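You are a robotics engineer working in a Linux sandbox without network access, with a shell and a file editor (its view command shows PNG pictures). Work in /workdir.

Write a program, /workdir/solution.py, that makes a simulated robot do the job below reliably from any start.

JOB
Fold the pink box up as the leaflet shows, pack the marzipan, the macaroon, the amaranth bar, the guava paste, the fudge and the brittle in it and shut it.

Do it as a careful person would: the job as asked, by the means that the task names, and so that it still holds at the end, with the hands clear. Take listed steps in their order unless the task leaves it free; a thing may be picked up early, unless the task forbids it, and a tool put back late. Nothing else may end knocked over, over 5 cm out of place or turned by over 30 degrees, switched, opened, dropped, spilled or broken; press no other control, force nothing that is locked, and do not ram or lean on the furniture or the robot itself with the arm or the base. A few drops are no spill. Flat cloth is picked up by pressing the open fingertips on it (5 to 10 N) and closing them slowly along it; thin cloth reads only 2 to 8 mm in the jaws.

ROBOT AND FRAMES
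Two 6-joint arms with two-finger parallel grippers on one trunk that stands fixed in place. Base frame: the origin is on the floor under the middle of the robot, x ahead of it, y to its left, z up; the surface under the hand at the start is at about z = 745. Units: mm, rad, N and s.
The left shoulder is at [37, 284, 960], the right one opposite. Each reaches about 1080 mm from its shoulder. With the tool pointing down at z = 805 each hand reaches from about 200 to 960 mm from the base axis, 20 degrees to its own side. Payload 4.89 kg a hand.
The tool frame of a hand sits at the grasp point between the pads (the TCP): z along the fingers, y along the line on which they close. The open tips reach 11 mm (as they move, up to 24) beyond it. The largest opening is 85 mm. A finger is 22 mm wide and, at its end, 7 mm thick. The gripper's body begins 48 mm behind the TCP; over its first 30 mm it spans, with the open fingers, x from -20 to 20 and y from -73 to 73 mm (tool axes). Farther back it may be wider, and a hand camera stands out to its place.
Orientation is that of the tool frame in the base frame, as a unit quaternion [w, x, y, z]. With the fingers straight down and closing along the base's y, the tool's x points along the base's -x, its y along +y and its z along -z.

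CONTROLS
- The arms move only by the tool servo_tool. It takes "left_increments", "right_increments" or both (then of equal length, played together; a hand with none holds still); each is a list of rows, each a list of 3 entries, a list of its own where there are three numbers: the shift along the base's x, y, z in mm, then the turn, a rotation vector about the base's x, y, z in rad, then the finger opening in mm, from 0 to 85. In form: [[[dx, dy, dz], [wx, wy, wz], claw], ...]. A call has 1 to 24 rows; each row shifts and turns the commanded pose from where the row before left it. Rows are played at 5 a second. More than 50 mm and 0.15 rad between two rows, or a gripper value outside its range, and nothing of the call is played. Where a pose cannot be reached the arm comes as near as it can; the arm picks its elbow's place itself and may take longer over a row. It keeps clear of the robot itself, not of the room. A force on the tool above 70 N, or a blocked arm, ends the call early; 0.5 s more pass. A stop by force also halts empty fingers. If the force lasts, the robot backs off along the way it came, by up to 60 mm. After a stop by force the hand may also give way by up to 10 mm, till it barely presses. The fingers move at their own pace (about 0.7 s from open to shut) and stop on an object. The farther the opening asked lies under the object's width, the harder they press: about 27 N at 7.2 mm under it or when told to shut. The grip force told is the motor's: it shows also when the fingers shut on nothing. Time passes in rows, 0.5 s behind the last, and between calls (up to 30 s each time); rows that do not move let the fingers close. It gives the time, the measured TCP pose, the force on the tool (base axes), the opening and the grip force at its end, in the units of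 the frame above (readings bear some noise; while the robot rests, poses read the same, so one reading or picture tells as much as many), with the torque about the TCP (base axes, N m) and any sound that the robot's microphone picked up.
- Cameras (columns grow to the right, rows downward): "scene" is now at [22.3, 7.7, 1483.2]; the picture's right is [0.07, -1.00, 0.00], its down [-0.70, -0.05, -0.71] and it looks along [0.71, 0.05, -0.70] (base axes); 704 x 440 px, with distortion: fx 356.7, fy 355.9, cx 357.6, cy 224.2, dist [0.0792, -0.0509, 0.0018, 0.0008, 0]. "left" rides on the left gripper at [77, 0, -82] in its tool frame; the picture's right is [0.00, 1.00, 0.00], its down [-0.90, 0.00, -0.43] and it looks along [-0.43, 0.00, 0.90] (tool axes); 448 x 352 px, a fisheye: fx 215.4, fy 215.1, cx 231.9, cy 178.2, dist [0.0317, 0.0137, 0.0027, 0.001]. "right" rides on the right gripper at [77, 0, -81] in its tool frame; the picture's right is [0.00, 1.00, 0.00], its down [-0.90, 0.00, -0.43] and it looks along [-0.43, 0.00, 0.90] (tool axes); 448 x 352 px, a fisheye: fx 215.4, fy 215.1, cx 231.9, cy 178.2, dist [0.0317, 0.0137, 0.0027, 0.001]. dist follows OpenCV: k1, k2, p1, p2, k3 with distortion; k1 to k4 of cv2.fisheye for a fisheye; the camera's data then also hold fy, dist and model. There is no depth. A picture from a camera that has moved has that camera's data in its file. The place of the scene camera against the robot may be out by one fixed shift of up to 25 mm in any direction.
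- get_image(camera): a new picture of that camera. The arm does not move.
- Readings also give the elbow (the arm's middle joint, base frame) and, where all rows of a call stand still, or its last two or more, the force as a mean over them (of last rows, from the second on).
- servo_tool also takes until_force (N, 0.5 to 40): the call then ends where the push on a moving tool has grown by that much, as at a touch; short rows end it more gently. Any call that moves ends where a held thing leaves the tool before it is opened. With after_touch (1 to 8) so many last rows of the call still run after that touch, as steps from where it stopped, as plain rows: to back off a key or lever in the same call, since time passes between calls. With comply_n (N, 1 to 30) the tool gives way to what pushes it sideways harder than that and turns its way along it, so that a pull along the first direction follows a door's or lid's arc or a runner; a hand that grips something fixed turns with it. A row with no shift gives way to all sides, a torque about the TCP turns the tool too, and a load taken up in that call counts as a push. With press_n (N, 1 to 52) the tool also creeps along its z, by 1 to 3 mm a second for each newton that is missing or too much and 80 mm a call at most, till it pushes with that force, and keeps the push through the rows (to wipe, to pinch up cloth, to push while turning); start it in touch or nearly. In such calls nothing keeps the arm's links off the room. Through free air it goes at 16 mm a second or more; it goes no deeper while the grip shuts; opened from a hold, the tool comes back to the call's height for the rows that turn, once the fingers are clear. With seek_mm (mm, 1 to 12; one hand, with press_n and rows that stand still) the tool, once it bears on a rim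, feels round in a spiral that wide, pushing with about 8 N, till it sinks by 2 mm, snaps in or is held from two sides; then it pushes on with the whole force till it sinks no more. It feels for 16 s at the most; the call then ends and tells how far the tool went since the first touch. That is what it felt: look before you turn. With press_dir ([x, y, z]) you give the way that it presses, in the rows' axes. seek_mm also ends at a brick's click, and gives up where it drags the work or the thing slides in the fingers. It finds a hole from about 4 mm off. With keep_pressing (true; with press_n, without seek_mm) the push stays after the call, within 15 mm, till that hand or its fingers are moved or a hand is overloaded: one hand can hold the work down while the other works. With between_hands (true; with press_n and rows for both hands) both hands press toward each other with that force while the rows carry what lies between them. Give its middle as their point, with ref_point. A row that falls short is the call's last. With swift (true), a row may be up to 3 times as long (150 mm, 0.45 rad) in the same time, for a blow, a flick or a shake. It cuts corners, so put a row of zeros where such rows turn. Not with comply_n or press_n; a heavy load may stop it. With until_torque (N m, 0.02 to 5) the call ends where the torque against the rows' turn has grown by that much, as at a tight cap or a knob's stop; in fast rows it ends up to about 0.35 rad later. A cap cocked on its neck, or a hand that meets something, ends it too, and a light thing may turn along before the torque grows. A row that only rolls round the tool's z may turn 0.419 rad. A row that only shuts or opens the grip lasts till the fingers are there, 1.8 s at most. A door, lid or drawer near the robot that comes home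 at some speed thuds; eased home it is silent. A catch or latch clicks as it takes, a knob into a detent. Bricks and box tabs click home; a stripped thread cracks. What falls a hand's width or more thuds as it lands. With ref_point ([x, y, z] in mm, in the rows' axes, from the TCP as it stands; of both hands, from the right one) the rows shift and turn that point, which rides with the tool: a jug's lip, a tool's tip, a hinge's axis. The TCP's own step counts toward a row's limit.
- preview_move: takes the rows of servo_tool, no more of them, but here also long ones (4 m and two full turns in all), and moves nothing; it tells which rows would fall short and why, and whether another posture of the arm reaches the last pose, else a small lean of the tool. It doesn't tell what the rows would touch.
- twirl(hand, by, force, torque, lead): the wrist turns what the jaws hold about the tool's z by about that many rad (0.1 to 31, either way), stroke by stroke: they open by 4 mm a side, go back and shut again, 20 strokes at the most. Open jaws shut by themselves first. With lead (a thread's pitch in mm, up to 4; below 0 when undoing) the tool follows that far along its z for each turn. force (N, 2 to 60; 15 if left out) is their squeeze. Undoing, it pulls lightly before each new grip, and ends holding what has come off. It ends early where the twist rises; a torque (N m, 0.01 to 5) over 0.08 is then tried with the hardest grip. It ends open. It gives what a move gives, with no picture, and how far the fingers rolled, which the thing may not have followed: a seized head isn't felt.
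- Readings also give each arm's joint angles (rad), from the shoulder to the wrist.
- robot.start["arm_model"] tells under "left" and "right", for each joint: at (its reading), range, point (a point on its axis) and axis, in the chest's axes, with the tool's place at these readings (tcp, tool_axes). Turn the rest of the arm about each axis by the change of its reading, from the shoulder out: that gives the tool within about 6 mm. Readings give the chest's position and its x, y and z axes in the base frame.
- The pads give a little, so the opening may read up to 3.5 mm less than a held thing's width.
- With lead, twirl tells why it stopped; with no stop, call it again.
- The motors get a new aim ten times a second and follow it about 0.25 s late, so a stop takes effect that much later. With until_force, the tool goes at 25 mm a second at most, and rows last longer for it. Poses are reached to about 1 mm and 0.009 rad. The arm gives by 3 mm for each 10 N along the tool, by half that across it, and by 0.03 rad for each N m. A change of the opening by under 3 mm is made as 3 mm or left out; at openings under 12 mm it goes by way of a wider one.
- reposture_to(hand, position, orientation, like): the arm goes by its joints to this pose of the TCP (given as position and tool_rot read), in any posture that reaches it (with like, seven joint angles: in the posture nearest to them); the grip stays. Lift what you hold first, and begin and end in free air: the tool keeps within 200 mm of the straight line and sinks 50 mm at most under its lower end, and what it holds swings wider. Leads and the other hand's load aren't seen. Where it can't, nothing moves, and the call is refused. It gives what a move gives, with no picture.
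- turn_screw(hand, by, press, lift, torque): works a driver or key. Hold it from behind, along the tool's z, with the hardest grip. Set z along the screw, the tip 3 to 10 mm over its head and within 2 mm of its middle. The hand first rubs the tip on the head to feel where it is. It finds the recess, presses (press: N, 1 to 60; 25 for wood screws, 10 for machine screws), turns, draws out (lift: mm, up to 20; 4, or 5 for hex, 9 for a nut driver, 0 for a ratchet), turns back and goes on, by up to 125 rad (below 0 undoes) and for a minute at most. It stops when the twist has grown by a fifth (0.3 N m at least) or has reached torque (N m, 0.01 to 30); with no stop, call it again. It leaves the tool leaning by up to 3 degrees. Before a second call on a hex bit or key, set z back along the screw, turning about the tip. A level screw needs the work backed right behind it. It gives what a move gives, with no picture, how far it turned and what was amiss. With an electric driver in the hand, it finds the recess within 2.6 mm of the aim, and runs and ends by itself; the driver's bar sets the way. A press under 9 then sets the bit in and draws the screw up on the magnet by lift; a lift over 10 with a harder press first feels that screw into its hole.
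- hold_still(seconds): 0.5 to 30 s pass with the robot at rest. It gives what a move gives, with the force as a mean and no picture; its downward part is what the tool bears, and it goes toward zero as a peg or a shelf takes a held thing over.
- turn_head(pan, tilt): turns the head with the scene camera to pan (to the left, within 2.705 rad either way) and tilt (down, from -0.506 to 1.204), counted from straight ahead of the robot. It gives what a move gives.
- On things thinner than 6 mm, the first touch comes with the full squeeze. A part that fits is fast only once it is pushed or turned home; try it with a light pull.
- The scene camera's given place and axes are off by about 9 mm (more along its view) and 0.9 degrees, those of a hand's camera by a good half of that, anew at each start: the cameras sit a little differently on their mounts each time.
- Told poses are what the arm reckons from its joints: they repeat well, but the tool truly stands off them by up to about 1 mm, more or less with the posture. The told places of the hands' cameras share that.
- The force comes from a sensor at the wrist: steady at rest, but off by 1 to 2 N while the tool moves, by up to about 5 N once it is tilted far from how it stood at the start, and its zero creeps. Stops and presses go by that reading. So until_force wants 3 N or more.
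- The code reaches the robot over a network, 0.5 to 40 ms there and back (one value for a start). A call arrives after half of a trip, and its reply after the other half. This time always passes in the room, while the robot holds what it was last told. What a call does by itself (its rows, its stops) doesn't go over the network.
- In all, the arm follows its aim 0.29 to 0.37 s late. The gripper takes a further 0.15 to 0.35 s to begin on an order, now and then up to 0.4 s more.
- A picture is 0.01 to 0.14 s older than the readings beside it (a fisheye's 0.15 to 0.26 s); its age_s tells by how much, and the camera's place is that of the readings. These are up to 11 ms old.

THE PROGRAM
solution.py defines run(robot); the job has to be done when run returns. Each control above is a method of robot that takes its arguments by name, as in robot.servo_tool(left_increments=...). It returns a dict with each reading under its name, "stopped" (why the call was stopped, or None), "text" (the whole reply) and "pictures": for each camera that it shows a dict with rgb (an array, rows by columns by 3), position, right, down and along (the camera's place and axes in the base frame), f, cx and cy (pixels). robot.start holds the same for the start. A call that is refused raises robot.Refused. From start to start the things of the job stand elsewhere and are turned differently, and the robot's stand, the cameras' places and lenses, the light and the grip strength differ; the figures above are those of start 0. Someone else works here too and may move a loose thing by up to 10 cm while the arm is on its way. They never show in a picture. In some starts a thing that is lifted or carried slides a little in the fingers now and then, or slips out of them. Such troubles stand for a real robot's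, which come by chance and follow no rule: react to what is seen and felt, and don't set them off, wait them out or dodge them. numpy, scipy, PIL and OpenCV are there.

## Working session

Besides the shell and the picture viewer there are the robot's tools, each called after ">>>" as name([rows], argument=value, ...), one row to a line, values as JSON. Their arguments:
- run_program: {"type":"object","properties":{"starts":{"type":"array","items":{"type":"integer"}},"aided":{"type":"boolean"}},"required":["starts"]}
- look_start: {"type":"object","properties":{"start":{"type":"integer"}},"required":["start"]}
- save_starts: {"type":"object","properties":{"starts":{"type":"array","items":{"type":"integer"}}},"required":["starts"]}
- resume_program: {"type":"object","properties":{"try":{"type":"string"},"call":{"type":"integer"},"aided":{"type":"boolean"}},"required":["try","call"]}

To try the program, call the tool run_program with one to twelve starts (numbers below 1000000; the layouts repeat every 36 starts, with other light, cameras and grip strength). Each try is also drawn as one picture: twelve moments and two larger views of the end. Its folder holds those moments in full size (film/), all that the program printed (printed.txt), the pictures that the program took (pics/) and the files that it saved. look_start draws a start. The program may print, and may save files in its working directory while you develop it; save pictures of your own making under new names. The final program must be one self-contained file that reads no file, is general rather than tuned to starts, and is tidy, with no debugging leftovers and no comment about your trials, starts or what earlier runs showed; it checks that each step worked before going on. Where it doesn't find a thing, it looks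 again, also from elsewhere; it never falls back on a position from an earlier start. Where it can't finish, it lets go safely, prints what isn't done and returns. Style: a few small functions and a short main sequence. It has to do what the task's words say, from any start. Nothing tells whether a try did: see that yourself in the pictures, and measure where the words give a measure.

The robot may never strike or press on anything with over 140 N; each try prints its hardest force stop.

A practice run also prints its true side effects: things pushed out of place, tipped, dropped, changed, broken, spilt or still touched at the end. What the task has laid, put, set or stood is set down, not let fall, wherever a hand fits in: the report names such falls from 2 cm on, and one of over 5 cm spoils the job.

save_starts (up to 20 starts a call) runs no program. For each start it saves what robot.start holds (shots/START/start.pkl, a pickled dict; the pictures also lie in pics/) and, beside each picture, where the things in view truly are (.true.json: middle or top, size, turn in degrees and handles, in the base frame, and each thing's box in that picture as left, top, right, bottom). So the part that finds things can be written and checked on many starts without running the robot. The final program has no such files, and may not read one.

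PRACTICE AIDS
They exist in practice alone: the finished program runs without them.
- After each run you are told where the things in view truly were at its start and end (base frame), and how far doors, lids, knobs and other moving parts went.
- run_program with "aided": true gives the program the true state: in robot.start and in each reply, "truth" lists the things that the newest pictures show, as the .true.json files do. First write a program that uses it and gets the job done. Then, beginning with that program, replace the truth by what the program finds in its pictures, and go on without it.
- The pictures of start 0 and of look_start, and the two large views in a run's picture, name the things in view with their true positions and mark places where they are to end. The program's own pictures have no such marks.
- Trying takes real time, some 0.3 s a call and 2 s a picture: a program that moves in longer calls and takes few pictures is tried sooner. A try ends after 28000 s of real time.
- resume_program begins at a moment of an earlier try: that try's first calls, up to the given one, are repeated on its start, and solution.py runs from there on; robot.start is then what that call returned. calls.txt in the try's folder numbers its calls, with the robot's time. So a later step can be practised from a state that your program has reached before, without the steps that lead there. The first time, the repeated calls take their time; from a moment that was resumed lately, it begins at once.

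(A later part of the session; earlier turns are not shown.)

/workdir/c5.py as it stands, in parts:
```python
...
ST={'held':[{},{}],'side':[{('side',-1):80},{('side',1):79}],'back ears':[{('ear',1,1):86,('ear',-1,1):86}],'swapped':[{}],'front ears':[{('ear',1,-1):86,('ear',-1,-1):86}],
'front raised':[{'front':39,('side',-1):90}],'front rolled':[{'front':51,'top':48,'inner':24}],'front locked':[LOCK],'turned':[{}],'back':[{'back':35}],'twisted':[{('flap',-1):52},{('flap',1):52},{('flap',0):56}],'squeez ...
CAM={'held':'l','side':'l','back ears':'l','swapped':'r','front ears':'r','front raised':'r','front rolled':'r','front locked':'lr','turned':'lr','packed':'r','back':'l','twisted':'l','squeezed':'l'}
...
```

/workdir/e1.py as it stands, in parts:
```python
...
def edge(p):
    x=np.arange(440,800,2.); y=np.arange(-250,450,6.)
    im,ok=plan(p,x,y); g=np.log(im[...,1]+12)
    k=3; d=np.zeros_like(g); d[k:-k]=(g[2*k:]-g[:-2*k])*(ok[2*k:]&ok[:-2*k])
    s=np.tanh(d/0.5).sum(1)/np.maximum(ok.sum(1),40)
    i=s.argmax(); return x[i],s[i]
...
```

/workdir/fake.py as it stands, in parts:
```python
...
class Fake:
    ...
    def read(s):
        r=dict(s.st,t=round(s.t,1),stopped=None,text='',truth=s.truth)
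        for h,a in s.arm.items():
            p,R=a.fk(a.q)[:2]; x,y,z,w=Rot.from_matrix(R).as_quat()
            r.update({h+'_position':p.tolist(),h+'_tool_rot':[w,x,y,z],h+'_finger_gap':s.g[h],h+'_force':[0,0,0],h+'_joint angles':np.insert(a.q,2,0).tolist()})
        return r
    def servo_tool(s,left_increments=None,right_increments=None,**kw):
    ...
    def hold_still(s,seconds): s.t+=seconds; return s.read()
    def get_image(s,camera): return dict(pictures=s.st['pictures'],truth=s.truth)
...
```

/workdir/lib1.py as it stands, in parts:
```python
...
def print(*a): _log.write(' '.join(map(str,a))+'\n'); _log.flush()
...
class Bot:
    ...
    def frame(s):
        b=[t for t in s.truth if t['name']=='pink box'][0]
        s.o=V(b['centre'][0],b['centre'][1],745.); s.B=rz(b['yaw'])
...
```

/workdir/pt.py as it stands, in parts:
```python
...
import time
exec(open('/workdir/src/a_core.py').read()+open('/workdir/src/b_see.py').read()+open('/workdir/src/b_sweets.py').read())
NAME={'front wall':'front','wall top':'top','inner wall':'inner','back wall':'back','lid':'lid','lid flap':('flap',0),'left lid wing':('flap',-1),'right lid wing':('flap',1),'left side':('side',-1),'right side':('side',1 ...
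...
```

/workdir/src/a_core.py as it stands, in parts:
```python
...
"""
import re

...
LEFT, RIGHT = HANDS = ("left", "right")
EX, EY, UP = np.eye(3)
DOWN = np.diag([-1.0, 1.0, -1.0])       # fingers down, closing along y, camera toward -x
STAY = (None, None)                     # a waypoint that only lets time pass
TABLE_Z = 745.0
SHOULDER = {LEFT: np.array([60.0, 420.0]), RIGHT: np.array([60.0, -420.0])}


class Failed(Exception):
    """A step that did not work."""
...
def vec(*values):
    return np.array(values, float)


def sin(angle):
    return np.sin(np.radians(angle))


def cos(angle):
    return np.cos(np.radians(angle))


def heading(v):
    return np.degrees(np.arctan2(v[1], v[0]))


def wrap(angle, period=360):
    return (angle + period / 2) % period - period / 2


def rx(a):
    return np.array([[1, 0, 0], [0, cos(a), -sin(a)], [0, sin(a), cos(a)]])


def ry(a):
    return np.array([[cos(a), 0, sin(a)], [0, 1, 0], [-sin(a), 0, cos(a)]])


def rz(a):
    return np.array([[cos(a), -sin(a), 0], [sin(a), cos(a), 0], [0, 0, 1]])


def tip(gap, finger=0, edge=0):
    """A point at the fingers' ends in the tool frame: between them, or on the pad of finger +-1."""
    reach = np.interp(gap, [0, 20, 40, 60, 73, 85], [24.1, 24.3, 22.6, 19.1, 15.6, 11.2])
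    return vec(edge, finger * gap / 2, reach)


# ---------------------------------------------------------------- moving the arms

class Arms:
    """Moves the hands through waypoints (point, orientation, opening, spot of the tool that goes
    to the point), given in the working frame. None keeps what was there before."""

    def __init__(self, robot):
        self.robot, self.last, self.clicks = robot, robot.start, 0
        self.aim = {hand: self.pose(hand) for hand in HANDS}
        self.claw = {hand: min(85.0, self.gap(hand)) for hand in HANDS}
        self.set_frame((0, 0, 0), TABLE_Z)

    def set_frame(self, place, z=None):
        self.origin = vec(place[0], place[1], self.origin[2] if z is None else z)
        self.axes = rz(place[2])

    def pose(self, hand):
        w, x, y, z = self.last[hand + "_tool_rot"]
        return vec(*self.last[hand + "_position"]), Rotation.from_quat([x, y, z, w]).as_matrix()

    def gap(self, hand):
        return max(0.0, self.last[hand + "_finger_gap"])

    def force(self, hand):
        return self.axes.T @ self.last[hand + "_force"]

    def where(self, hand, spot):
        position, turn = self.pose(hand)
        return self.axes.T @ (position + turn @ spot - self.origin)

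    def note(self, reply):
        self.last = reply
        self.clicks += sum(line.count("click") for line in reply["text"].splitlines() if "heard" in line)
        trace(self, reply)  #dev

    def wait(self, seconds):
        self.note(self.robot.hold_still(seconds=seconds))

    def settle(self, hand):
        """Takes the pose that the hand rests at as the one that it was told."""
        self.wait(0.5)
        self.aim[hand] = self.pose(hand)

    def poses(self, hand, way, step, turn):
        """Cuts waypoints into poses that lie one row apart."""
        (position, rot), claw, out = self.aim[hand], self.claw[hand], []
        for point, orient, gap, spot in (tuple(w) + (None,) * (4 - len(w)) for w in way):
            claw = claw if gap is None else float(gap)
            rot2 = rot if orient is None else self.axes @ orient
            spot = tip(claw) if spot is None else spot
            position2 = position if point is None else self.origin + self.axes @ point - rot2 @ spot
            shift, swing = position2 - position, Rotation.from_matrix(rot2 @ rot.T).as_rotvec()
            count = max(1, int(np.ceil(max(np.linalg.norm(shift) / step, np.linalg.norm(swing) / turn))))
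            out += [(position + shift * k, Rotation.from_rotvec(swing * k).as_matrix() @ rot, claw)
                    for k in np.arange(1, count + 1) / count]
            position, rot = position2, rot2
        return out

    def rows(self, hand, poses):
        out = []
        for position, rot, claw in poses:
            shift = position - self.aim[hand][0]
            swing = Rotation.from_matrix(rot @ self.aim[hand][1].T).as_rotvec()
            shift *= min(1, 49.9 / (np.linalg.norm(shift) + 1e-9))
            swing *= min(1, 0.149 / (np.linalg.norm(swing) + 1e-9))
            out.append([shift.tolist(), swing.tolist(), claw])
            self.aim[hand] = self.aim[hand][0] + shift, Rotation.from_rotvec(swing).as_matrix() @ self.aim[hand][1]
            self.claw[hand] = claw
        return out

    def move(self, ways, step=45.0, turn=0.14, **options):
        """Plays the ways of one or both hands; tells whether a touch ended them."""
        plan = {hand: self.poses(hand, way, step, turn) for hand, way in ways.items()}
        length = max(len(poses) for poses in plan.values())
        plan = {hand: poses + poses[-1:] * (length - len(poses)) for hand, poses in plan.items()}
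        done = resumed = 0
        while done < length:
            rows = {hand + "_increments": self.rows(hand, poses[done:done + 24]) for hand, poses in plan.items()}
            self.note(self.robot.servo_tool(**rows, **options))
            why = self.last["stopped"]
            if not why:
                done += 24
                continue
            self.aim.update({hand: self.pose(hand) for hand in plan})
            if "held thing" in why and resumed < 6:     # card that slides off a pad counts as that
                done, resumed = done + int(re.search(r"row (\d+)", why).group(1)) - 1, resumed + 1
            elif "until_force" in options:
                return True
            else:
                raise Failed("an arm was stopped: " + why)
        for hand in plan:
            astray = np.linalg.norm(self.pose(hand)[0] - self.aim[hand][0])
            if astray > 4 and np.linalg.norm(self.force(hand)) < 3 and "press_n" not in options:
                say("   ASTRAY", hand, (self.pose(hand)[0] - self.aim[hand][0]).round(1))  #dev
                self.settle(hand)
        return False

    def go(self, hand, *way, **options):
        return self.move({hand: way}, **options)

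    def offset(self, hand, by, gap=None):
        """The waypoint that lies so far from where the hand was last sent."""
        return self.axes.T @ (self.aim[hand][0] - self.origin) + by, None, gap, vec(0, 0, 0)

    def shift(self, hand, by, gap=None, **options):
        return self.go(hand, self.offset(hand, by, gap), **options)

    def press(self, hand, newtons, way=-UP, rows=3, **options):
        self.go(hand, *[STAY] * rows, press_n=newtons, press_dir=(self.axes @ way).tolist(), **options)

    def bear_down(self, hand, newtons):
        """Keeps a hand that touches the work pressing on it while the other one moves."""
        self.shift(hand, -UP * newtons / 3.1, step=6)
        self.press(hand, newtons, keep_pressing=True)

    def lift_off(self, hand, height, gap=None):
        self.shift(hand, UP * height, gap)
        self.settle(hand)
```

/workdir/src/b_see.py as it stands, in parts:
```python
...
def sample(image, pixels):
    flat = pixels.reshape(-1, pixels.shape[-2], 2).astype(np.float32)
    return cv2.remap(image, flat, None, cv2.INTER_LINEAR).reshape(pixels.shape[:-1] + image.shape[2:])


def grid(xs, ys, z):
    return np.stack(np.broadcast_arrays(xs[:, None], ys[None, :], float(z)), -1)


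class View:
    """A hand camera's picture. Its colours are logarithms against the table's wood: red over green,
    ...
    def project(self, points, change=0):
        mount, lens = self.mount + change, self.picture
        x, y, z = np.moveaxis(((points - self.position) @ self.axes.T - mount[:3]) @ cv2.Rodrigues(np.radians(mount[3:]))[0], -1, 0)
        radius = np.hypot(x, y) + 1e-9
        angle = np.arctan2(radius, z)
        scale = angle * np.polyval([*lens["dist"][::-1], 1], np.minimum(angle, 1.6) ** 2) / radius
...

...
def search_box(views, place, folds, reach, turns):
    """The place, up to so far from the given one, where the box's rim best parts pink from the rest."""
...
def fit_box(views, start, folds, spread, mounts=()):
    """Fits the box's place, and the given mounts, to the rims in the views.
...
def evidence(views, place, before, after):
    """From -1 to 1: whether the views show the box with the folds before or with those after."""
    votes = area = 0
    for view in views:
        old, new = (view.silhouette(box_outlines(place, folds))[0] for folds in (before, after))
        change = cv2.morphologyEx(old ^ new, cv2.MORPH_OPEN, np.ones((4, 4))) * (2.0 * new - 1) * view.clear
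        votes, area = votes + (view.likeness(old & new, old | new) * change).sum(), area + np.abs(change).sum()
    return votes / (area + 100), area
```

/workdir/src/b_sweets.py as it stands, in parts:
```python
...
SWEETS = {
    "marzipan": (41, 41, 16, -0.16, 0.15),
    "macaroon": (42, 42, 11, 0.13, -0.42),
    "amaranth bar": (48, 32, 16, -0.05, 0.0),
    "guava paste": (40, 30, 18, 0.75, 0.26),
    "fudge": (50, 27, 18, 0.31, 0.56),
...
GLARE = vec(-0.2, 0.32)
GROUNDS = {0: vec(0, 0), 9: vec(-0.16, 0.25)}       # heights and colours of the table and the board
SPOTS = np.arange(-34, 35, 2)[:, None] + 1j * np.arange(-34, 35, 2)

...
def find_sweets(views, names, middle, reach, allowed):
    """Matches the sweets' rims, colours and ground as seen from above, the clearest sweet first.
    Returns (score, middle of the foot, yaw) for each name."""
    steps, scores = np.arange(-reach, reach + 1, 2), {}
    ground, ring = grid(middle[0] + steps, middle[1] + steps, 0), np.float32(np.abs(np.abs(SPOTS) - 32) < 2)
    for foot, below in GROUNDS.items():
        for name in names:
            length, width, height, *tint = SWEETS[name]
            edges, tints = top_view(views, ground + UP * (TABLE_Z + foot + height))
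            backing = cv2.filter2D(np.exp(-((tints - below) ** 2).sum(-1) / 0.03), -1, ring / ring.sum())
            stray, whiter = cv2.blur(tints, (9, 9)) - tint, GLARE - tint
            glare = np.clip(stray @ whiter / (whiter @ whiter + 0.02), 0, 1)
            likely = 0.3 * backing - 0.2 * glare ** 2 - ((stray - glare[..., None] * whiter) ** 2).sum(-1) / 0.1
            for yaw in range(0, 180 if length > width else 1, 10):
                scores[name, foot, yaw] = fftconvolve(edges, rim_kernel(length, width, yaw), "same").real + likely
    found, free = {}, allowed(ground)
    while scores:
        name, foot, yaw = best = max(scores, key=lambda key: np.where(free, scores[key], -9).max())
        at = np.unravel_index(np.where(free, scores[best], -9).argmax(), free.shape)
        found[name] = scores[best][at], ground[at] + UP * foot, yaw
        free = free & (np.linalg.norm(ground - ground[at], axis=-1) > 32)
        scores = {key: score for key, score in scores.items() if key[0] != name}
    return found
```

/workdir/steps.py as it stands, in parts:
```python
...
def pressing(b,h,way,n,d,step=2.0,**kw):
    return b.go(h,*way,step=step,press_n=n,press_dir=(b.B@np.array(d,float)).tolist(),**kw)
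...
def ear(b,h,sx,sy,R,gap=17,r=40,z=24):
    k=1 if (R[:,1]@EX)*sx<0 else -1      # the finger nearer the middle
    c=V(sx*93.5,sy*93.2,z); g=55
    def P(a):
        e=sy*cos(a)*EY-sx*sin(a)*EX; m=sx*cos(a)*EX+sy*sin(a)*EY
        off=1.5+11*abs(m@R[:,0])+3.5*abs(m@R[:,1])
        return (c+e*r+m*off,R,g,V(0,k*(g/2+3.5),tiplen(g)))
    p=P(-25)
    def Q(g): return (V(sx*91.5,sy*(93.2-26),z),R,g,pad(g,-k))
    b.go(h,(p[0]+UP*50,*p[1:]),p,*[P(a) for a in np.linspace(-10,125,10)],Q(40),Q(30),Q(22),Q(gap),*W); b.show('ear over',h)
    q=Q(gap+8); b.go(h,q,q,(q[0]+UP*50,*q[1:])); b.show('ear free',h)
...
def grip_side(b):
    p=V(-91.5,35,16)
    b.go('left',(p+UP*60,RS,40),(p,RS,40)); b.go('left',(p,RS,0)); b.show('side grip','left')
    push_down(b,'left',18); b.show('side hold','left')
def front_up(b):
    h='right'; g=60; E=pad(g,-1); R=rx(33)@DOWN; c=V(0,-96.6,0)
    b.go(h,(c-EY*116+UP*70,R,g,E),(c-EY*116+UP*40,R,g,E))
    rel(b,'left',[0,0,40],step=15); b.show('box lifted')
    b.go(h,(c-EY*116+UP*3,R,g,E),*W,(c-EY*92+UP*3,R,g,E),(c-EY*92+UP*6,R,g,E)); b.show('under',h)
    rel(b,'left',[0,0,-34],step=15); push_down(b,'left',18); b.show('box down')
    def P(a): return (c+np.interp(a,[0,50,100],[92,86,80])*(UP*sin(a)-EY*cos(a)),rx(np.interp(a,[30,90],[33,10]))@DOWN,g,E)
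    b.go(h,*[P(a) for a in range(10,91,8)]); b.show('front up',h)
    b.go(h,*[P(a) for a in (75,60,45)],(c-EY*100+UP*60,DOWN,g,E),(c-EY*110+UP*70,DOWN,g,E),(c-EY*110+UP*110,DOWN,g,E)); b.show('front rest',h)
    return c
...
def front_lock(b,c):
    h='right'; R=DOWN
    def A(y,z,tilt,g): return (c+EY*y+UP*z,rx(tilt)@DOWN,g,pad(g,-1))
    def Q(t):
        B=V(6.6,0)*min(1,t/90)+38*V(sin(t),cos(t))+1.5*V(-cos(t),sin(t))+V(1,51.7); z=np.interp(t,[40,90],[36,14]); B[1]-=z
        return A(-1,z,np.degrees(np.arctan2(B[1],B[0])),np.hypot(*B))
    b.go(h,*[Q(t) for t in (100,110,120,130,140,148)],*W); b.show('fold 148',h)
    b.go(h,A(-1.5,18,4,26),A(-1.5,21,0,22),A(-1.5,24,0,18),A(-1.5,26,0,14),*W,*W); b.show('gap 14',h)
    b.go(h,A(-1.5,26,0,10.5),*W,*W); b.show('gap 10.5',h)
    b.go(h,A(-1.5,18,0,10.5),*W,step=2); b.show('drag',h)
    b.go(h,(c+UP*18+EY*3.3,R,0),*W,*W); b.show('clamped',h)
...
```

```bash
cd /workdir && cp src/c_job.py src/old_c_job_024b.txt && python - <<'EOF'
import re
p='src/a_core.py'; s=open(p).read()
a=s.index('class Arms:')
s=s[:a]+'''class Arms:
    """Moves the hands through waypoints (point, orientation, opening, spot of the tool that goes
    to the point), given in the working frame. None keeps what was there before."""

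    def __init__(self, robot):
        self.robot, self.last, self.clicks, self.pressing = robot, robot.start, 0, {}
        self.aim = {hand: self.pose(hand) for hand in HANDS}
        self.claw = {hand: min(85.0, self.gap(hand)) for hand in HANDS}
        self.set_frame((0, 0, 0))

    def set_frame(self, place):
        self.origin, self.axes = vec(place[0], place[1], TABLE_Z), rz(place[2])

    def pose(self, hand):
        w, x, y, z = self.last[hand + "_tool_rot"]
        return vec(*self.last[hand + "_position"]), Rotation.from_quat([x, y, z, w]).as_matrix()

    def gap(self, hand):
        return max(0.0, self.last[hand + "_finger_gap"])

    def force(self, hand):
        return self.axes.T @ self.last[hand + "_force"]

    def height(self, hand):
        position, turn = self.pose(hand)
        return (position + turn @ tip(self.gap(hand)))[2] - TABLE_Z

    def holds_sweet(self):
        return 20 < self.gap(RIGHT) < 56 and self.last["right_finger_force"] > 0.8

    def note(self, reply):
        self.last = reply
        self.clicks += sum(line.count("click") for line in reply["text"].splitlines() if "heard" in line)
        trace(self, reply)  #dev

    def wait(self, seconds):
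        self.note(self.robot.hold_still(seconds=seconds))

    def settle(self, hand):
        """Takes the pose that the hand rests at as the one that it was told."""
        self.wait(0.5)
        self.aim[hand] = self.pose(hand)

    def poses(self, hand, way, step, turn):
        """Cuts waypoints into poses that lie one row apart."""
        (position, rot), claw, out = self.aim[hand], self.claw[hand], []
        for point, orient, gap, spot in (tuple(w) + (None,) * (4 - len(w)) for w in way):
            claw = claw if gap is None else float(gap)
            rot2 = rot if orient is None else self.axes @ orient
            spot = tip(claw) if spot is None else spot
            position2 = position if point is None else self.origin + self.axes @ point - rot2 @ spot
            shift, swing = position2 - position, Rotation.from_matrix(rot2 @ rot.T).as_rotvec()
            count = max(1, int(np.ceil(max(np.linalg.norm(shift) / step, np.linalg.norm(swing) / turn))))
            out += [(position + shift * k, Rotation.from_rotvec(swing * k).as_matrix() @ rot, claw)
                    for k in np.arange(1, count + 1) / count]
            position, rot = position2, rot2
        return out

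    def rows(self, hand, poses):
        out = []
        for position, rot, claw in poses:
            shift = position - self.aim[hand][0]
            swing = Rotation.from_matrix(rot @ self.aim[hand][1].T).as_rotvec()
            shift *= min(1, 49.9 / (np.linalg.norm(shift) + 1e-9))
            swing *= min(1, 0.149 / (np.linalg.norm(swing) + 1e-9))
            out.append([shift.tolist(), swing.tolist(), claw])
            self.aim[hand] = self.aim[hand][0] + shift, Rotation.from_rotvec(swing).as_matrix() @ self.aim[hand][1]
            self.claw[hand] = claw
        return out

    def move(self, ways, step=45.0, turn=0.14, **options):
        """Plays the ways of one or both hands; tells whether a touch ended them."""
        plan = {hand: self.poses(hand, way, step, turn) for hand, way in ways.items()}
        length = max(len(poses) for poses in plan.values())
        plan = {hand: poses + poses[-1:] * (length - len(poses)) for hand, poses in plan.items()}
        done = resumed = 0
        while done < length:
            rows = {hand + "_increments": self.rows(hand, poses[done:done + 24]) for hand, poses in plan.items()}
            self.note(self.robot.servo_tool(**rows, **options))
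            why = self.last["stopped"]
            if not why:
                done += 24
                continue
            self.aim.update({hand: self.pose(hand) for hand in plan})
            row = re.search(r"row (\\d+)", why)
            if "held thing" in why and row and resumed < 6:     # card that slides off a pad counts as that
                done, resumed = done + int(row.group(1)) - 1, resumed + 1
            elif "until_force" in options:
                return True
            else:
                raise Failed("an arm was stopped: " + why)
        for hand in plan:
            astray = np.linalg.norm(self.pose(hand)[0] - self.aim[hand][0])
            if astray > 4 and np.linalg.norm(self.force(hand)) < 3 and "press_n" not in options:
                say("   ASTRAY", hand, (self.pose(hand)[0] - self.aim[hand][0]).round(1))  #dev
                self.settle(hand)
        return False

    def go(self, hand, *way, **options):
        return self.move({hand: way}, **options)

    def shift(self, hand, by, **options):
        point = self.axes.T @ (self.aim[hand][0] - self.origin) + by
        return self.go(hand, (point, None, None, vec(0, 0, 0)), **options)

    def grip(self, hand, gap):
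        self.go(hand, (None, None, gap))

    def press(self, hand, newtons, way=-UP, rows=3, **options):
        self.go(hand, *[STAY] * rows, press_n=newtons, press_dir=(self.axes @ way).tolist(), **options)

    def bear_down(self, hand, newtons):
        """Keeps a hand that touches the work pressing on it while the other one moves."""
        self.shift(hand, -UP * newtons / 3.1, step=6)
        self.press(hand, newtons, keep_pressing=True)
        self.pressing[hand] = newtons

    def touch_down(self, spots, newtons):
        """Brings hands from free air onto these spots; tells how much higher each would push with the given force."""
        self.move({hand: [(point + UP * 10, *rest), STAY, STAY] for hand, (point, *rest) in spots.items()})
        free = {hand: self.force(hand)[2] for hand in spots}
        self.move({hand: [spot, STAY, STAY] for hand, spot in spots.items()}, step=6)
        return {hand: np.clip((self.force(hand)[2] - free[hand] - newtons) / STIFFNESS, -5, 5) for hand in spots}

    def let_go(self, hand, height=100):
        """Frees a hand from what it holds or presses on, and lifts it to at least this height."""
        self.pressing.pop(hand, None)
        if 1.5 < self.gap(hand) < 56:
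            self.grip(hand, self.gap(hand) + 28)
        self.shift(hand, UP * max(20, height - self.height(hand)))
        self.settle(hand)
'''
s=s.replace('''TABLE_Z = 745.0
''','''TABLE_Z = 745.0
STIFFNESS = 2.6                         # N per mm of an arm that pushes down
''')
s=s.replace('''    return vec(edge, finger * gap / 2, reach)
''','''    return vec(edge, finger * gap / 2, reach)


def dip(turn, gap):
    """How far the fingers' lowest corner lies under the point between their ends."""
    return 11 * abs(turn[2, 0]) + max(gap / 2, 4) * abs(turn[2, 1])
''')
open(p,'w').write(s)

p='src/b_sweets.py'; s=open(p).read()
s=s.replace('''GROUNDS = {0: vec(0, 0), 9: vec(-0.16, 0.25)}       # heights and colours of the table and the board
''','''GROUNDS = {0: (vec(0, 0), -0.15), 3: (vec(0.08, 0.35), -0.15), 9: (vec(-0.16, 0.25), 0)}    # table, card, board: colour, odds
''')
s=s.replace("for foot, below in GROUNDS.items():","for foot, (below, odds) in GROUNDS.items():")
s=s.replace("likely = 0.3 * backing","likely = odds + 0.3 * backing")
open(p,'w').write(s)

p='src/b_see.py'; s=open(p).read()
s=s.replace('''    return votes / (area + 100), area
''','''    return votes / (area + 100)


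def table_edge(views):
    """The x at which the dark floor gives way to the table's top."""
    xs, score = np.arange(440, 800, 2), 0
    for view in views:
        pixels = view.project(grid(xs, np.arange(-250, 450, 6), TABLE_Z))
        light, seen = sample(view.colour, pixels)[..., 2], sample(np.ones_like(view.clear), pixels) > 0.99
        score += (np.tanh((light[6:] - light[:-6]) / 0.5) * (seen[6:] & seen[:-6])).sum(1)
    return xs[3 + score.argmax()]
''')
open(p,'w').write(s)
EOF
cat > src/b_eyes.py <<'EOF'


class Eyes:
    """What the hands' cameras have shown of the table's edge, the box and the sweets."""

    def __init__(self, arms):
        self.arms, self.mounts = arms, {hand: np.zeros(6) for hand in HANDS}
        self.first = [View(arms.last["pictures"][hand], self.mounts[hand], 600) for hand in HANDS]
        self.edge, self.folds, self.sweets, self.packed = table_edge(self.first), {}, {}, {}

    def look(self, spots):
        self.arms.move({hand: [spot, STAY, STAY] for hand, spot in spots.items()})
        return snap(self, spots)  #dev
        return [View(self.arms.robot.get_image(camera=hand)["pictures"][hand], self.mounts[hand], self.edge) for hand in spots]

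    def expect(self, place):
        self.place = place
        self.arms.set_frame(place)

    def locate(self, views, shapes, reach=108, turns=18):
        """Finds the box, folded to one of these shapes, where it was or so far from there."""
        starts = self.place, search_box(views, self.place, shapes[-1], reach, turns)
        fits = [fit_box(views, start, folds, 40) for start in starts for folds in shapes]
        place, quality = max(fits, key=lambda fit: fit[1] - np.linalg.norm(fit[0] - self.place) / (10 * reach))
        if quality > 0.4:
            self.expect(place)
        located(self, place, quality)  #dev
        return quality > 0.4

    def check(self, spots, after=(), halfway=()):
        """Finds the box from these spots, else from higher up; tells whether it has the folds after a step."""
        old, new = ({**self.folds, **dict(folds)} for folds in (halfway, after))
        for away in ((0, 0, 0), (0, 0, 60), (-40, 0, 120)):
            views = self.look({hand: (point + away, *rest) for hand, (point, *rest) in spots.items()})
            if self.locate(views, [old, new] if after else [new]):
                if after: say('   evidence %.2f' % evidence(views, self.place, old, new), after)  #dev
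                if after and evidence(views, self.place, old, new) < 0.5:
                    return False
                self.folds = new
                return True
        raise Failed("the box is not to be seen")

    def survey(self):
        """Looks over the table from more and more places, till the blank and the sweets are found."""
        views, found = [], False
        for left, right in (((740, 250), (760, -100)), ((800, 330), (860, -190)),
                            ((700, 420), (720, -280)), ((850, 220), (840, -60))):
            self.arms.set_frame((0, 0, 0))
            views += self.look({hand: (vec(*spot, 250), ry(12) @ DOWN, 85) for hand, spot in zip(HANDS, (left, right))})
            self.place = vec(self.edge + 200, 250, 0)
            found = len(views) > 2 and self.locate(views, [{}], 180, 54)
            if found and self.take_stock(views[1::2]) > 0.45:
                return
        if not found:
            raise Failed("the blank is not to be seen")

    def calibrate(self):
        """Learns how the cameras sit on their mounts by looking at the blank with the hands turned three ways."""
        views = []
        for roll, x, y, z in ((0, 40, 150, 200), (70, 10, 170, 190), (-90, -20, 130, 170)):
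            views += self.look({LEFT: (vec(x, y, z), rz(roll) @ DOWN, 85), RIGHT: (vec(x, -y, z), rx(12) @ rz(-roll) @ DOWN, 85)})
        self.locate(views, [{}])
        self.expect(fit_box(views, self.place, {}, 40, list(self.mounts.values()))[0])
        self.edge = table_edge(self.first)
        self.take_stock(self.overview + views[1::2])
        located(self, self.place, 0); say('   edge', self.edge, 'mounts', np.round(list(self.mounts.values()), 1).tolist())  #dev

    def open_ground(self, points):
        """Where a sweet that is not packed could lie: on the table, or on a free part of the box's floor."""
        x, y, _ = np.moveaxis((points - vec(*self.place[:2], 0)) @ rz(self.place[2]), -1, 0)
        free = (np.abs(x) < 76) & (np.abs(y) < 76) & bool(self.folds)
        for spot in self.packed.values():
            free &= np.hypot(x - spot[0], y - spot[1]) > 30
        return (points[..., 0] > self.edge) & ((np.abs(x) > 110) | (y < -115) | free)

    def take_stock(self, views):
        """Notes where the sweets lie; tells how clear the least clear one is."""
        self.overview = views
        self.sweets = find_sweets(views, SWEETS, (self.edge + 210, -130), 220, self.open_ground)
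        stock(self.sweets)  #dev
        return min(score for score, _, _ in self.sweets.values())

    def sweet(self, name):
        """Finds a sweet from right above it, else all along the way to the box. Returns its foot and yaw."""
        unpacked = [other for other in SWEETS if other not in self.packed]
        _, point, yaw = self.sweets[name]
        box = vec(*self.place[:2], 0)
        around_it = [point + (x, y, 0) for x, y in ((-90, -90), (60, -90), (60, 90))]
        self.arms.set_frame((0, 0, 0))
        for point in (point, (point + box) / 2, box, *around_it):
            for again in range(3):
                turn = grasp_turn(name, point, yaw)
                views = [self.look({RIGHT: (point + UP * z - turn[:, 2] * 20, turn, 85)})[0] for z in (170, 105)]
                found = find_sweets(views, unpacked, point, 130, self.open_ground)
                stock(found)  #dev
                self.sweets.update({other: seen for other, seen in found.items() if seen[0] > 0.6})
                score, seen, yaw = found[name]
                if score < 0.4:
                    break
                if np.linalg.norm(seen - point) < 30 and score > (0.4 if again else 0.65):
                    self.sweets[name] = found[name]
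                    return seen, yaw
                point = seen
        raise Failed(f"the {name} is not to be seen")
EOF
cat > src/c_job.py <<'EOF'


# ---------------------------------------------------------------- doing and checking

FINGERS_ACROSS = rz(-90) @ DOWN         # closing along X, camera toward the lid
FRONT_HINGE, BACK_HINGE = vec(0, -96.6, 0), vec(0, 96.6, 1.5)


def attempt(arms, eyes, spots, after, fold, *args, halfway=()):
    """Makes a fold, and makes it again until the pictures from these spots show it."""
    for _ in range(3):
        try:
            fold(arms, *args)
        except Failed:
            say('   FAILED', fold.__name__)  #dev
            for hand in spots:
                arms.let_go(hand)
            for hand, newtons in arms.pressing.items():
                arms.press(hand, newtons, keep_pressing=True)
        if eyes.check(spots, after, halfway):
            return
    raise Failed("the card does not stay folded")


def pin(arms, eyes, hand, y, turn, spots):
    """Pins the box down with a closed fingertip on its floor; tells whether it still lay where it was."""
    place, corner = eyes.place, tip(0, edge=11 * np.sign(-turn[2, 0]))
    arms.go(hand, *[(vec(0, y, z), turn, 0, corner) for z in (95, 45)])
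    if not arms.go(hand, (vec(0, y, 12), turn, 0, corner), until_force=10):
        arms.go(hand, (vec(0, y, 3), turn, 0, corner))
        arms.bear_down(hand, 33)
    show(arms, 'hold', hand)  #dev
    eyes.check(spots)
    if hand in arms.pressing and np.all(np.abs(eyes.place - place) < (10, 15, 6)):
        return True
    arms.let_go(hand)
    return False


def work_place(eyes, inset, yaw, room, least_y):
    """A place for the box so far in from the table's edge, with room between it and the sweets."""
    x = eyes.edge + inset
    clear = [point[1] + np.sqrt(max(0, room ** 2 - (point[0] - x) ** 2))
             for score, point, _ in eyes.sweets.values() if score > 0.4]
    return vec(x, max([least_y, *clear]), yaw)


# ---------------------------------------------------------------- placing the blank

def drag_spots(arms, x, z, gap):
    """A spot over the blank for each hand, which leans toward its shoulder as far as reaching it takes."""
    spots = {}
    for hand, y, roll in ((LEFT, 200, 0), (RIGHT, -160, 70)):
        away = (arms.origin + arms.axes @ (x, y, 0))[:2] - SHOULDER[hand]
        lean = np.degrees(np.arcsin(np.clip((np.linalg.norm(away) - 870) / 266, 0, 0.75)))
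        turn = arms.axes.T @ rz(heading(away)) @ ry(-lean) @ rz(roll) @ DOWN
        spots[hand] = vec(x, y, z + dip(turn, 0)), turn, gap
    return spots


def drag(arms, shift, ahead):
    """Draws the blank along with a closed fingertip of each hand; they lose a part of the way."""
    spots = drag_spots(arms, ahead, 1, 0)
    arms.move({hand: [(point + UP * 70, turn, 0), STAY] for hand, (point, turn, _) in spots.items()})
    rise = arms.touch_down(spots, 9)
    ways = {hand: [(arms.axes.T @ (*part[:2], 0) + rz(part[2]) @ point + UP * rise[hand], None)
                   for part in np.linspace(0, shift, 5)] for hand, (point, _, _) in spots.items()}
    arms.move({hand: way + [STAY] for hand, way in ways.items()}, step=30)
    show(arms, 'dragged')  #dev
    arms.move({hand: [(way[-1][0] + UP * z, None) for z in (12, 70)] for hand, way in ways.items()})


def slide_blank(arms, eyes, slack):
    """Drags the blank, look by look, to where its near side overhangs the table's edge."""
    goal, gain, weight = work_place(eyes, 104, -15, 300, 190), 1.3, vec(1, 1, 10)
    say('goal', goal.round())  #dev
    for _ in range(10):
        start, miss = eyes.place, goal - eyes.place
        if np.all(np.abs(miss) < slack):
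            return
        if miss[0] < -40:               # keep away from the sweets on the way
            miss[1] = max(miss[1], 0)
        shift = miss + np.clip(miss * (gain - 1), -80, 80)
        drag(arms, shift, np.clip((miss[0] - shift[0]) / 2, -40, 40))
        eyes.expect(start + miss * 0.8)
        eyes.check(drag_spots(arms, 0, 140, 85))
        gain = np.clip(0.92 * (shift * weight @ shift) / max(1, (eyes.place - start) * weight @ shift), 1, 2.2)
        say('   cmd', shift.round(), 'moved', (eyes.place - start).round(), 'gain %.2f' % gain)  #dev
    raise Failed("the blank does not slide to the table's edge")


def place_blank(arms, eyes):
    eyes.survey()
    eyes.check(drag_spots(arms, 0, 140, 85))
    slide_blank(arms, eyes, (12, 25, 6))
    eyes.calibrate()
    for _ in range(3):
        slide_blank(arms, eyes, (5, 14, 3))
        arms.go(LEFT, (vec(-50, 140, 150), FINGERS_ACROSS, 85))
        if pin(arms, eyes, RIGHT, -55, rx(35) @ rz(90) @ DOWN, {LEFT: (vec(-50, 40, 130), FINGERS_ACROSS, 85)}):
            return
    raise Failed("the blank does not stay in place")


# ---------------------------------------------------------------- sides and ears

def peel_far_side(arms, hinge):
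    """Lifts the far side off the table by the friction of a pad pushed against its edge."""
    turn, pad, width = ry(5) @ FINGERS_ACROSS, tip(60, 1), 47.8
    start = hinge + EX * (width + 9) - UP * 1.2
    arms.go(LEFT, (start + UP * 70, turn, 60, pad))
    start = start + UP * arms.touch_down({LEFT: (start, turn, 60, pad)}, 3)[LEFT]
    pushed = start - EX * 11
    arms.go(LEFT, (start, turn, 60, pad), (pushed, turn, 60, pad), step=4)
    show(arms, 'at edge z %.1f' % start[2], LEFT)  #dev
    arms.press(LEFT, 16, -EX, rows=6)
    arms.go(LEFT, *[(pushed - EX * width + (width - a / 48) * vec(cos(a), 0, sin(a)), turn, 60, pad)
                    for a in np.linspace(8, 48, 6)], step=10)
    show(arms, 'peeled', LEFT)  #dev
    arms.shift(LEFT, vec(22, 0, 3))
    arms.settle(LEFT)


def fold_side(arms, side):
    """Folds a side up and well over, so that it springs back to upright."""
    hinge, out = vec(side * 91.5, 10, 0), side * EX

    def on_face(a, radius):
        return hinge + UP * 1.5 + radius * (out * cos(a) + UP * sin(a)) + 1.5 * (out * sin(a) - UP * cos(a))

    def under_edge(a, tilt):
        turn = ry(side * tilt) @ FINGERS_ACROSS
        return on_face(a, 47.8) + turn[:, 2] * 14 - out * 1.0, turn, 60, tip(60, side)

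    def over(a):
        gap = np.interp(a, [88, 120], [60, 30])
        return on_face(a, 39), ry(side * 5) @ FINGERS_ACROSS, gap, tip(gap, side)

    if side > 0:
        peel_far_side(arms, hinge)
        rise = [under_edge(a, 5) for a in np.arange(20, 84, 9)]
    else:                               # this side overhangs the table's edge
        rise = [under_edge(a, np.interp(a, [0, 83], [45, 5])) for a in np.arange(-7, 84, 9)]
    first, rest = rise[0][0], rise[0][1:]
    outside = first + out * (12 if side > 0 else 23)
    arms.go(LEFT, (outside + UP * (25 if side > 0 else 70), *rest), (outside, *rest), *rise,
            *[over(a) for a in np.linspace(88, 146, 8)], STAY, STAY)
    show(arms, 'over', LEFT)  #dev
    arms.wait(4)
    arms.go(LEFT, *[over(a) for a in (130, 113, 96, 80)],
            *[(hinge + out * 22 + UP * z, over(0)[1], 60, tip(60, side)) for z in (40, 75)])


def fold_sides(arms, eyes):
    for side in (-1, 1):
        attempt(arms, eyes, {LEFT: (vec(side * 50, 40, 130), FINGERS_ACROSS, 85)}, {("side", side): 79}, fold_side, side)


def fold_ear(arms, hand, side, end, turn):
    """Sweeps an ear inward with one finger, then pinches it flat against its side."""
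    inner = -1 if turn[0, 1] * side > 0 else 1
    pivot = vec(side * 93.5, end * 93.2, 18)

    def sweep(a):
        along, normal = vec(-side * sin(a), end * cos(a), 0), vec(side * cos(a), end * sin(a), 0)
        clear = 1.5 + 11 * abs(normal @ turn[:, 0]) + 3.5 * abs(normal @ turn[:, 1])
        gap = np.interp(a, [0, 80], [16, 55])
        return pivot + along * 40 + normal * clear, turn, gap, tip(gap, inner) + EY * inner * 3.5

    def pinch(gap, lift=0):
        return vec(side * 91.5, end * 67.2, 18 + lift), turn, gap, tip(gap, -inner)

    first = sweep(-20)
    arms.go(hand, (first[0] + UP * 55, *first[1:]), first, *[sweep(a) for a in np.linspace(-7, 125, 10)],
            *[pinch(gap) for gap in (40, 30, 22, 17)], STAY, STAY)
    show(arms, 'ear over', hand)  #dev
    arms.go(hand, pinch(25), pinch(25), pinch(25, 56))


def fold_ears(arms, eyes):
    spots = {LEFT: (vec(0, 70, 140), FINGERS_ACROSS, 85)}
    for side in (1, -1):
        attempt(arms, eyes, spots, {("ear", side, 1): 86}, fold_ear, LEFT, side, 1, FINGERS_ACROSS)
    turn = rx(27) @ rz(90) @ DOWN
    spots = {RIGHT: (vec(0, -110, 130), turn, 85)}
    arms.let_go(RIGHT)
    eyes.check(spots)
    if not any(pin(arms, eyes, LEFT, 45, rx(-25) @ FINGERS_ACROSS, spots) for _ in range(3)):
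        raise Failed("the box does not stay in place")
    for side in (1, -1):
        attempt(arms, eyes, spots, {("ear", side, -1): 86}, fold_ear, RIGHT, side, -1, turn)


# ---------------------------------------------------------------- the double front wall

def front_pose(y, z, tilt, gap, x=0):
    """The right hand's outer pad, so far inward from the front hinge and so high."""
    return FRONT_HINGE + vec(x, y, z), rx(tilt) @ ry(-15) @ DOWN, gap, tip(gap, -1, 8)


def wall_pose(y, z, tilt, gap):
    return front_pose(y, z, tilt, gap, -50)


def grip_near_side(arms):
    point, turn = vec(-91.5, 35, 16), rx(-15) @ FINGERS_ACROSS
    arms.let_go(LEFT)
    arms.go(LEFT, (point + UP * 70, turn, 40), (point, turn, 40))
    arms.go(LEFT, (point, turn, 0))
    show(arms, 'side grip', LEFT)  #dev
    if arms.gap(LEFT) < 1.5:
        raise Failed("the near side is not in the fingers")


def raise_front(arms):
    """Tips the box to get a finger under the front strip, and stands the strip up."""
    def arc(a):
        radius = np.interp(a, [0, 50, 100], [92, 86, 80])
        return front_pose(-radius * cos(a), radius * sin(a), np.interp(a, [30, 90], [33, 10]), 60)

    grip_near_side(arms)
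    arms.go(RIGHT, (vec(0, -160, 130), rx(22) @ DOWN, 60), front_pose(-116, 110, 33, 60), front_pose(-116, 40, 33, 60))
    arms.shift(LEFT, UP * 33, step=15)
    show(arms, 'box lifted')  #dev
    arms.go(RIGHT, front_pose(-116, 3, 33, 60), STAY, STAY, front_pose(-92, 3, 33, 60), front_pose(-92, 6, 33, 60))
    arms.shift(LEFT, -UP * 33, step=15)
    arms.bear_down(LEFT, 18)
    arms.go(RIGHT, *[arc(a) for a in range(10, 91, 8)])
    show(arms, 'front up', RIGHT)  #dev
    arms.go(RIGHT, *[arc(a) for a in (75, 60, 45)], front_pose(-100, 60, 0, 60), front_pose(-110, 70, 0, 60))


def roll_front(arms):
    """Breaks the two top creases in turn by rolling the strip over the ears with the closed fingers."""
    def over_top(a):
        clear = 1.5 + 4 * abs(cos(a + 35))
        return 24 * sin(a) - clear * cos(a), 51.7 + 24 * cos(a) + clear * sin(a), 35

    def way(*points):
        return [front_pose(*point, 0, -30) for point in points]

    arms.go(RIGHT, *way((-112, 125, 20), (-100, 40, 35), *[(-76 * cos(a) - 5, 76 * sin(a), 35) for a in range(40, 91, 10)],
                        *[over_top(a) for a in range(15, 91, 15)]), STAY, STAY)
    show(arms, 'rolled', RIGHT)  #dev
    arms.wait(2)
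    arms.go(RIGHT, *way((38, 53, 0), (38, 20, 0)), STAY, STAY, step=6)
    show(arms, 'pushed', RIGHT)  #dev
    arms.wait(1)
    arms.go(RIGHT, *way((38, 55, 0), (20, 125, 0)), step=20)


def double_front(arms):
    """Folds the inner wall down between the right fingers, and shuts them on the wall."""
    def fold(a):
        z = np.interp(a, [40, 90], [36, 14])
        reach = vec(1 + 6.6 * min(1, a / 90) + 38 * sin(a) - 1.5 * cos(a), 51.7 + 38 * cos(a) + 1.5 * sin(a) - z)
        return wall_pose(-1, z, heading(reach), np.linalg.norm(reach))

    arms.go(RIGHT, *[wall_pose(*p) for p in ((-85, 110, 30, 85), (-85, 85, 30, 85), (-56, 26, 30, 85), (-25, 26, 30, 85),
                                             (-10, 32, 30, 85), (-1, 36, 30, 85), (-1, 36, 60, 85), (-1, 36, 60, 70))], STAY, STAY)
    show(arms, 'wall up', RIGHT)  #dev
    arms.go(RIGHT, *[fold(a) for a in (40, 55, 70, 80, 90)], STAY, *[fold(a) for a in (100, 110, 120, 130, 140, 148)], STAY, STAY)
    show(arms, 'fold 148', RIGHT)  #dev
    arms.go(RIGHT, *[wall_pose(-1.5, *p) for p in ((18, 4, 26), (20, 0, 22), (21, 0, 18), (22, 0, 14))], *[STAY] * 3)


def lock_front(arms):
    """Presses on the wall's top while the right hand lets the shut wall slip, till the tabs click into the floor."""
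    top, turn, clicks = vec(58, -90, 57), rx(-10) @ ry(6) @ FINGERS_ACROSS, arms.clicks
    for newtons in (34, 41, 48, 48):
        arms.go(RIGHT, wall_pose(3.3, 22, 0, 0), *[STAY] * 5)
        show(arms, 'clamped', RIGHT)  #dev
        arms.let_go(LEFT)
        if arms.clicks > clicks:
            break
        if newtons == 34:
            arms.go(LEFT, (vec(50, 30, 110), turn, 0))
        arms.go(LEFT, (top + UP * 30, turn, 0), (top + UP * 10, turn, 0), STAY, (top, turn, 0))
        arms.bear_down(LEFT, newtons)
        show(arms, 'pressed')  #dev
        arms.go(RIGHT, wall_pose(3.3, 14, 0, 0), STAY, wall_pose(3.3, 21, 0, 0), step=3)
        show(arms, 'slid')  #dev
        arms.go(RIGHT, wall_pose(-3, 21, 0, 14), *[STAY] * 4)
        show(arms, 'opened')  #dev
        arms.let_go(LEFT)
        if arms.clicks > clicks:
            break
    arms.go(RIGHT, wall_pose(-17, 22, 0, 40), *[STAY] * 3, wall_pose(-17, 70, 0, 40))
    arms.go(LEFT, (vec(50, 20, 120), turn))


def shut_front(arms):
    if LEFT not in arms.pressing:
        grip_near_side(arms)
        arms.bear_down(LEFT, 18)
    double_front(arms)
    lock_front(arms)


def fold_front(arms, eyes):
    locked = {"front": 89, "top": 90, "inner": 88, ("side", -1): 89, ("side", 1): 89}
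    attempt(arms, eyes, {RIGHT: front_pose(-110, 125, 0, 60)}, {"front": 39, ("side", -1): 90}, raise_front)
    attempt(arms, eyes, {RIGHT: wall_pose(-85, 110, 30, 85)}, {"front": 51, "top": 48, "inner": 24}, roll_front)
    attempt(arms, eyes, {RIGHT: wall_pose(-20, 130, 0, 85), LEFT: (vec(30, 40, 130), rx(-25) @ FINGERS_ACROSS, 85)},
            locked, shut_front)


# ---------------------------------------------------------------- back wall, wings and flap

OVER_LID = {LEFT: (vec(60, 120, 235), ry(12) @ DOWN, 85)}
LID_REST = 35                           # the angle that the back wall springs back to


def carry_box(arms, eyes, goal):
    """Carries the box by its front wall, just clear of the table."""
    arms.move({RIGHT: [front_pose(-17, 90, 0, 40), front_pose(-17, 20, 0, 40)], LEFT: [(vec(0, 220, 235), *OVER_LID[LEFT][1:])]})
    arms.go(RIGHT, front_pose(3.3, 20, 0, 0), *[STAY] * 4, front_pose(3.3, 28, 0, 0))
    eyes.expect(goal)
    arms.go(RIGHT, front_pose(3.3, 28, 0, 0), front_pose(3.3, 20, 0, 0), STAY, step=20, turn=0.07)
    show(arms, 'carried', RIGHT)  #dev
    arms.go(RIGHT, front_pose(-12, 20, 0, 30), *[STAY] * 3, front_pose(-12, 80, 0, 30))
    eyes.check({RIGHT: front_pose(-30, 120, 0, 85), **OVER_LID})


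def turn_box(arms, eyes):
    """Sets the box where its lid hangs over the table's edge, and pins it there."""
    inset, yaw = (np.interp(eyes.edge, [580, 680], ends) for ends in ([124, 112], [20, 31]))
    goal = work_place(eyes, inset, yaw, 200, 170)
    say('goal', goal.round())  #dev
    for _ in range(4):
        if np.any(np.abs(eyes.place - goal) > (12, 25, 6)):
            carry_box(arms, eyes, goal)
        elif pin(arms, eyes, RIGHT, -20, ry(-15) @ rx(20) @ DOWN, OVER_LID):
            return
    raise Failed("the box does not stay at the table's edge")


def lid_frame(angle):
    """The lid's hinge, its direction and its inner normal when it stands at this angle."""
    wall = min(angle, 90)
    return BACK_HINGE + 50.1 * vec(0, cos(wall), sin(wall)), vec(0, cos(angle), sin(angle)), vec(0, -sin(angle), cos(angle))


def raise_back(arms):
    """Stands the back wall up by lifting the lid where it overhangs the table."""
    turn = ry(-44) @ FINGERS_ACROSS

    def arc(a):
        return vec(np.interp(a, [0, 90], [-108, -100]), 96.6 + 103 * cos(a), 103 * sin(a)), turn, 0

    arms.go(LEFT, (vec(-137, 180, 110), ry(-25) @ FINGERS_ACROSS, 0), (vec(-137, 180, 30), turn, 0), (vec(-136, 180, -22), turn, 0),
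            *[arc(a) for a in range(-14, 92, 7)], STAY, STAY)
    show(arms, 'lid up', LEFT)  #dev
    arms.wait(3)
    arms.go(LEFT, *[arc(a) for a in range(84, 25, -9)], (vec(-140, 190, 35), turn, 0),
            (vec(-165, 190, 200), ry(-15) @ FINGERS_ACROSS, 0))


def flap_frame(part, angle, swing, slant):
    """For a wing (part +-1) or the flap (0): the tool's orientation, the crease, outward, inner normal."""
    hinge, along, normal = lid_frame(angle)
    if part:
        out, axis, crease = part * EX, along, hinge + part * EX * 87.1 + along * 150
    else:
        out, axis, crease = along, -EX, hinge + along * 183
    across = cos(swing) * out - sin(swing) * normal
    z = -(axis * cos(slant) + across * sin(slant))
    x = -part * (across * cos(slant) - axis * sin(slant)) if part else -EX
    return np.c_[x, np.cross(z, x), z], crease, out, normal


def twist_flap(arms, part):
    """Pinches a wing or the flap and breaks its crease by turning the hand about it."""
    top, sag = (100, 0) if part else (110, 20)
    back = 0.585 * (top - 15)           # where the card springs back to

    def pose(a, gap, rise, lift=0):
        turn, crease, out, normal = flap_frame(part, LID_REST + rise, -a, np.interp(a, [0, 100], [10, 32]) if part else 90)
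        point = crease + (25 if part else 18) * (cos(a) * out + sin(a) * normal) - turn[:, 2] * lift
        return point - (5 * lid_frame(LID_REST + rise)[1] if part else 0), turn, gap, vec(0, 0, 24)

    ready = pose(0, 80, -3, 125)
    arms.go(LEFT, (ready[0] + UP * 80, *ready[1:]), ready, pose(0, 80, -3))
    arms.go(LEFT, pose(0, 80, 0), pose(0, 2, 0))
    show(arms, 'pinch', LEFT)  #dev
    arms.go(LEFT, *[pose(a, 2, -sag * a / top) for a in np.linspace(8, top, top // 8)], STAY, STAY)
    show(arms, 'twisted', LEFT)  #dev
    arms.go(LEFT, *[pose(a, 8, np.interp(a, [back, top], [6, -sag])) for a in np.linspace(top - 8, back, 6)],
            pose(back, 40, 3), pose(back, 40, 3, 100 if part else 60))


def squeeze_flap(arms, part):
    """Stands the lid up with one finger and presses a wing or the flap toward it with the other.
    The flap is bent less, so that it bears on the front wall and holds the lid shut."""
    def pose(a, angle, wider=0, lift=0, aside=0):
        swing = 90 - a / 2
        turn, crease, out, normal = flap_frame(part, angle, swing, np.clip(angle - 15, 0, 30) if part else 90)
        if not part:
            turn = rx(max(0, swing - angle + 22)) @ turn
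        finger = 1 if turn[:, 1] @ (sin(swing) * out + cos(swing) * normal) < 0 else -1
        gap = min(85, 60 * cos(a / 2) + 3 * sin(a / 2) + wider)
        point = crease + out * (aside - 30) - 1.5 * normal + lift * (lid_frame(angle)[1] if part else -turn[:, 2])
        return point, turn, gap, tip(gap, finger, 11 * part)

    if part:
        top, aside, approach = 168, 40, [pose(50, 40, 30, 120, 60), pose(50, 22, 30, 60, 70), pose(50, 20, 30, 0, 45)]
    else:
        top, aside, approach = 148, 0, [(vec(0, 400, 290), rx(-50) @ DOWN, 85), pose(50, 42, 30, 140), pose(50, 26, 30, 120)]
    arms.go(LEFT, *approach, *[pose(50, angle, 30) for angle in np.linspace(20 if part else 26, 92, 10)])
    show(arms, 'caught', LEFT)  #dev
    arms.go(LEFT, pose(50, 92, 12), *[pose(a, 92) for a in np.linspace(50, top, 12)], *[STAY] * 4)
    show(arms, 'squeezed', LEFT)  #dev
    arms.wait(1 if part else 4)
    arms.go(LEFT, *[pose(a, 92) for a in np.linspace(top - 10, 90, 5)], *[pose(90, angle, 15) for angle in np.linspace(85, 34, 7)],
            pose(90, 34, 35, 100, aside), pose(90, 50, 35, 140, aside))


def fold_flap(arms, part):
    twist_flap(arms, part)
    squeeze_flap(arms, part)


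def fold_back(arms, eyes):
    turn_box(arms, eyes)
    attempt(arms, eyes, OVER_LID, {"back": LID_REST}, raise_back)


def fold_flaps(arms, eyes):
    for part, angle in ((-1, 94), (1, 94), (0, 80)):
        attempt(arms, eyes, OVER_LID, {("flap", part): angle}, fold_flap, part, halfway={("flap", part): 52})
    arms.go(LEFT, (vec(0, 340, 260), rx(-30) @ DOWN))
    arms.let_go(RIGHT, 120)


# ---------------------------------------------------------------- packing and shutting

# name: width, squeeze, X in the box, Y where it comes down, Y where it is left, tilt of the hand
PACKING = {
    "marzipan": (43, 3, 37, -27, -27, 0),
    "macaroon": (43, 4, -35, -27, -27, 0),
    "amaranth bar": (34, 4, 37, 38, 3, 6),
    "guava paste": (32, 3, -35, 38, 3, 6),
    "fudge": (28, 4, 37, 58, 58, 12),
    "brittle": (32, 4, -35, 58, 58, 12),
}
PACK_LEAN = 24
OVER_BOX = {RIGHT: (vec(0, -20, 130), rx(8) @ ry(-PACK_LEAN) @ DOWN, 85)}


def grasp_turn(name, point, yaw):
    """The hand's orientation for a sweet: closing across it, and leaning enough to reach it."""
    away = point[:2] - SHOULDER[RIGHT]
    off = wrap(yaw - heading(away), 180) if SWEETS[name][0] > SWEETS[name][1] else 0
    for lean, tilt in ((PACK_LEAN, 0), (28, 0), (28, 6), (31, 6), (31, 12), (32, 18)):
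        turn = rz(heading(away) + off) @ rx(-np.sign(off) * tilt) @ ry(-lean) @ DOWN
        if 266 * turn[:2, 2] @ away / np.linalg.norm(away) >= np.linalg.norm(away) - 905:
            break
    return turn


def pick(arms, eyes, name, firmer):
    """Lifts a sweet. Returns how far it hangs under the fingertips in the box, or None if it isn't held."""
    width, squeeze, *_, tilt = PACKING[name]
    point, yaw = eyes.sweet(name)
    turn, spot = grasp_turn(name, point, yaw), tip(width)
    low = 2.5 + dip(turn, width)
    arms.go(RIGHT, *[(point + UP * z, turn, width + 18, spot) for z in (70, 36)], STAY)
    arms.go(RIGHT, (point + UP * low, turn, None, spot), STAY, until_force=5)
    if arms.height(RIGHT) < point[2] + low + 9:
        arms.grip(RIGHT, width - squeeze - firmer)
    say('   grip', name, arms.last['right_finger_gap'], arms.last['right_finger_force'])  #dev
    arms.go(RIGHT, *[(point + UP * z, turn, None, spot) for z in (25, 36 + low)], step=20)
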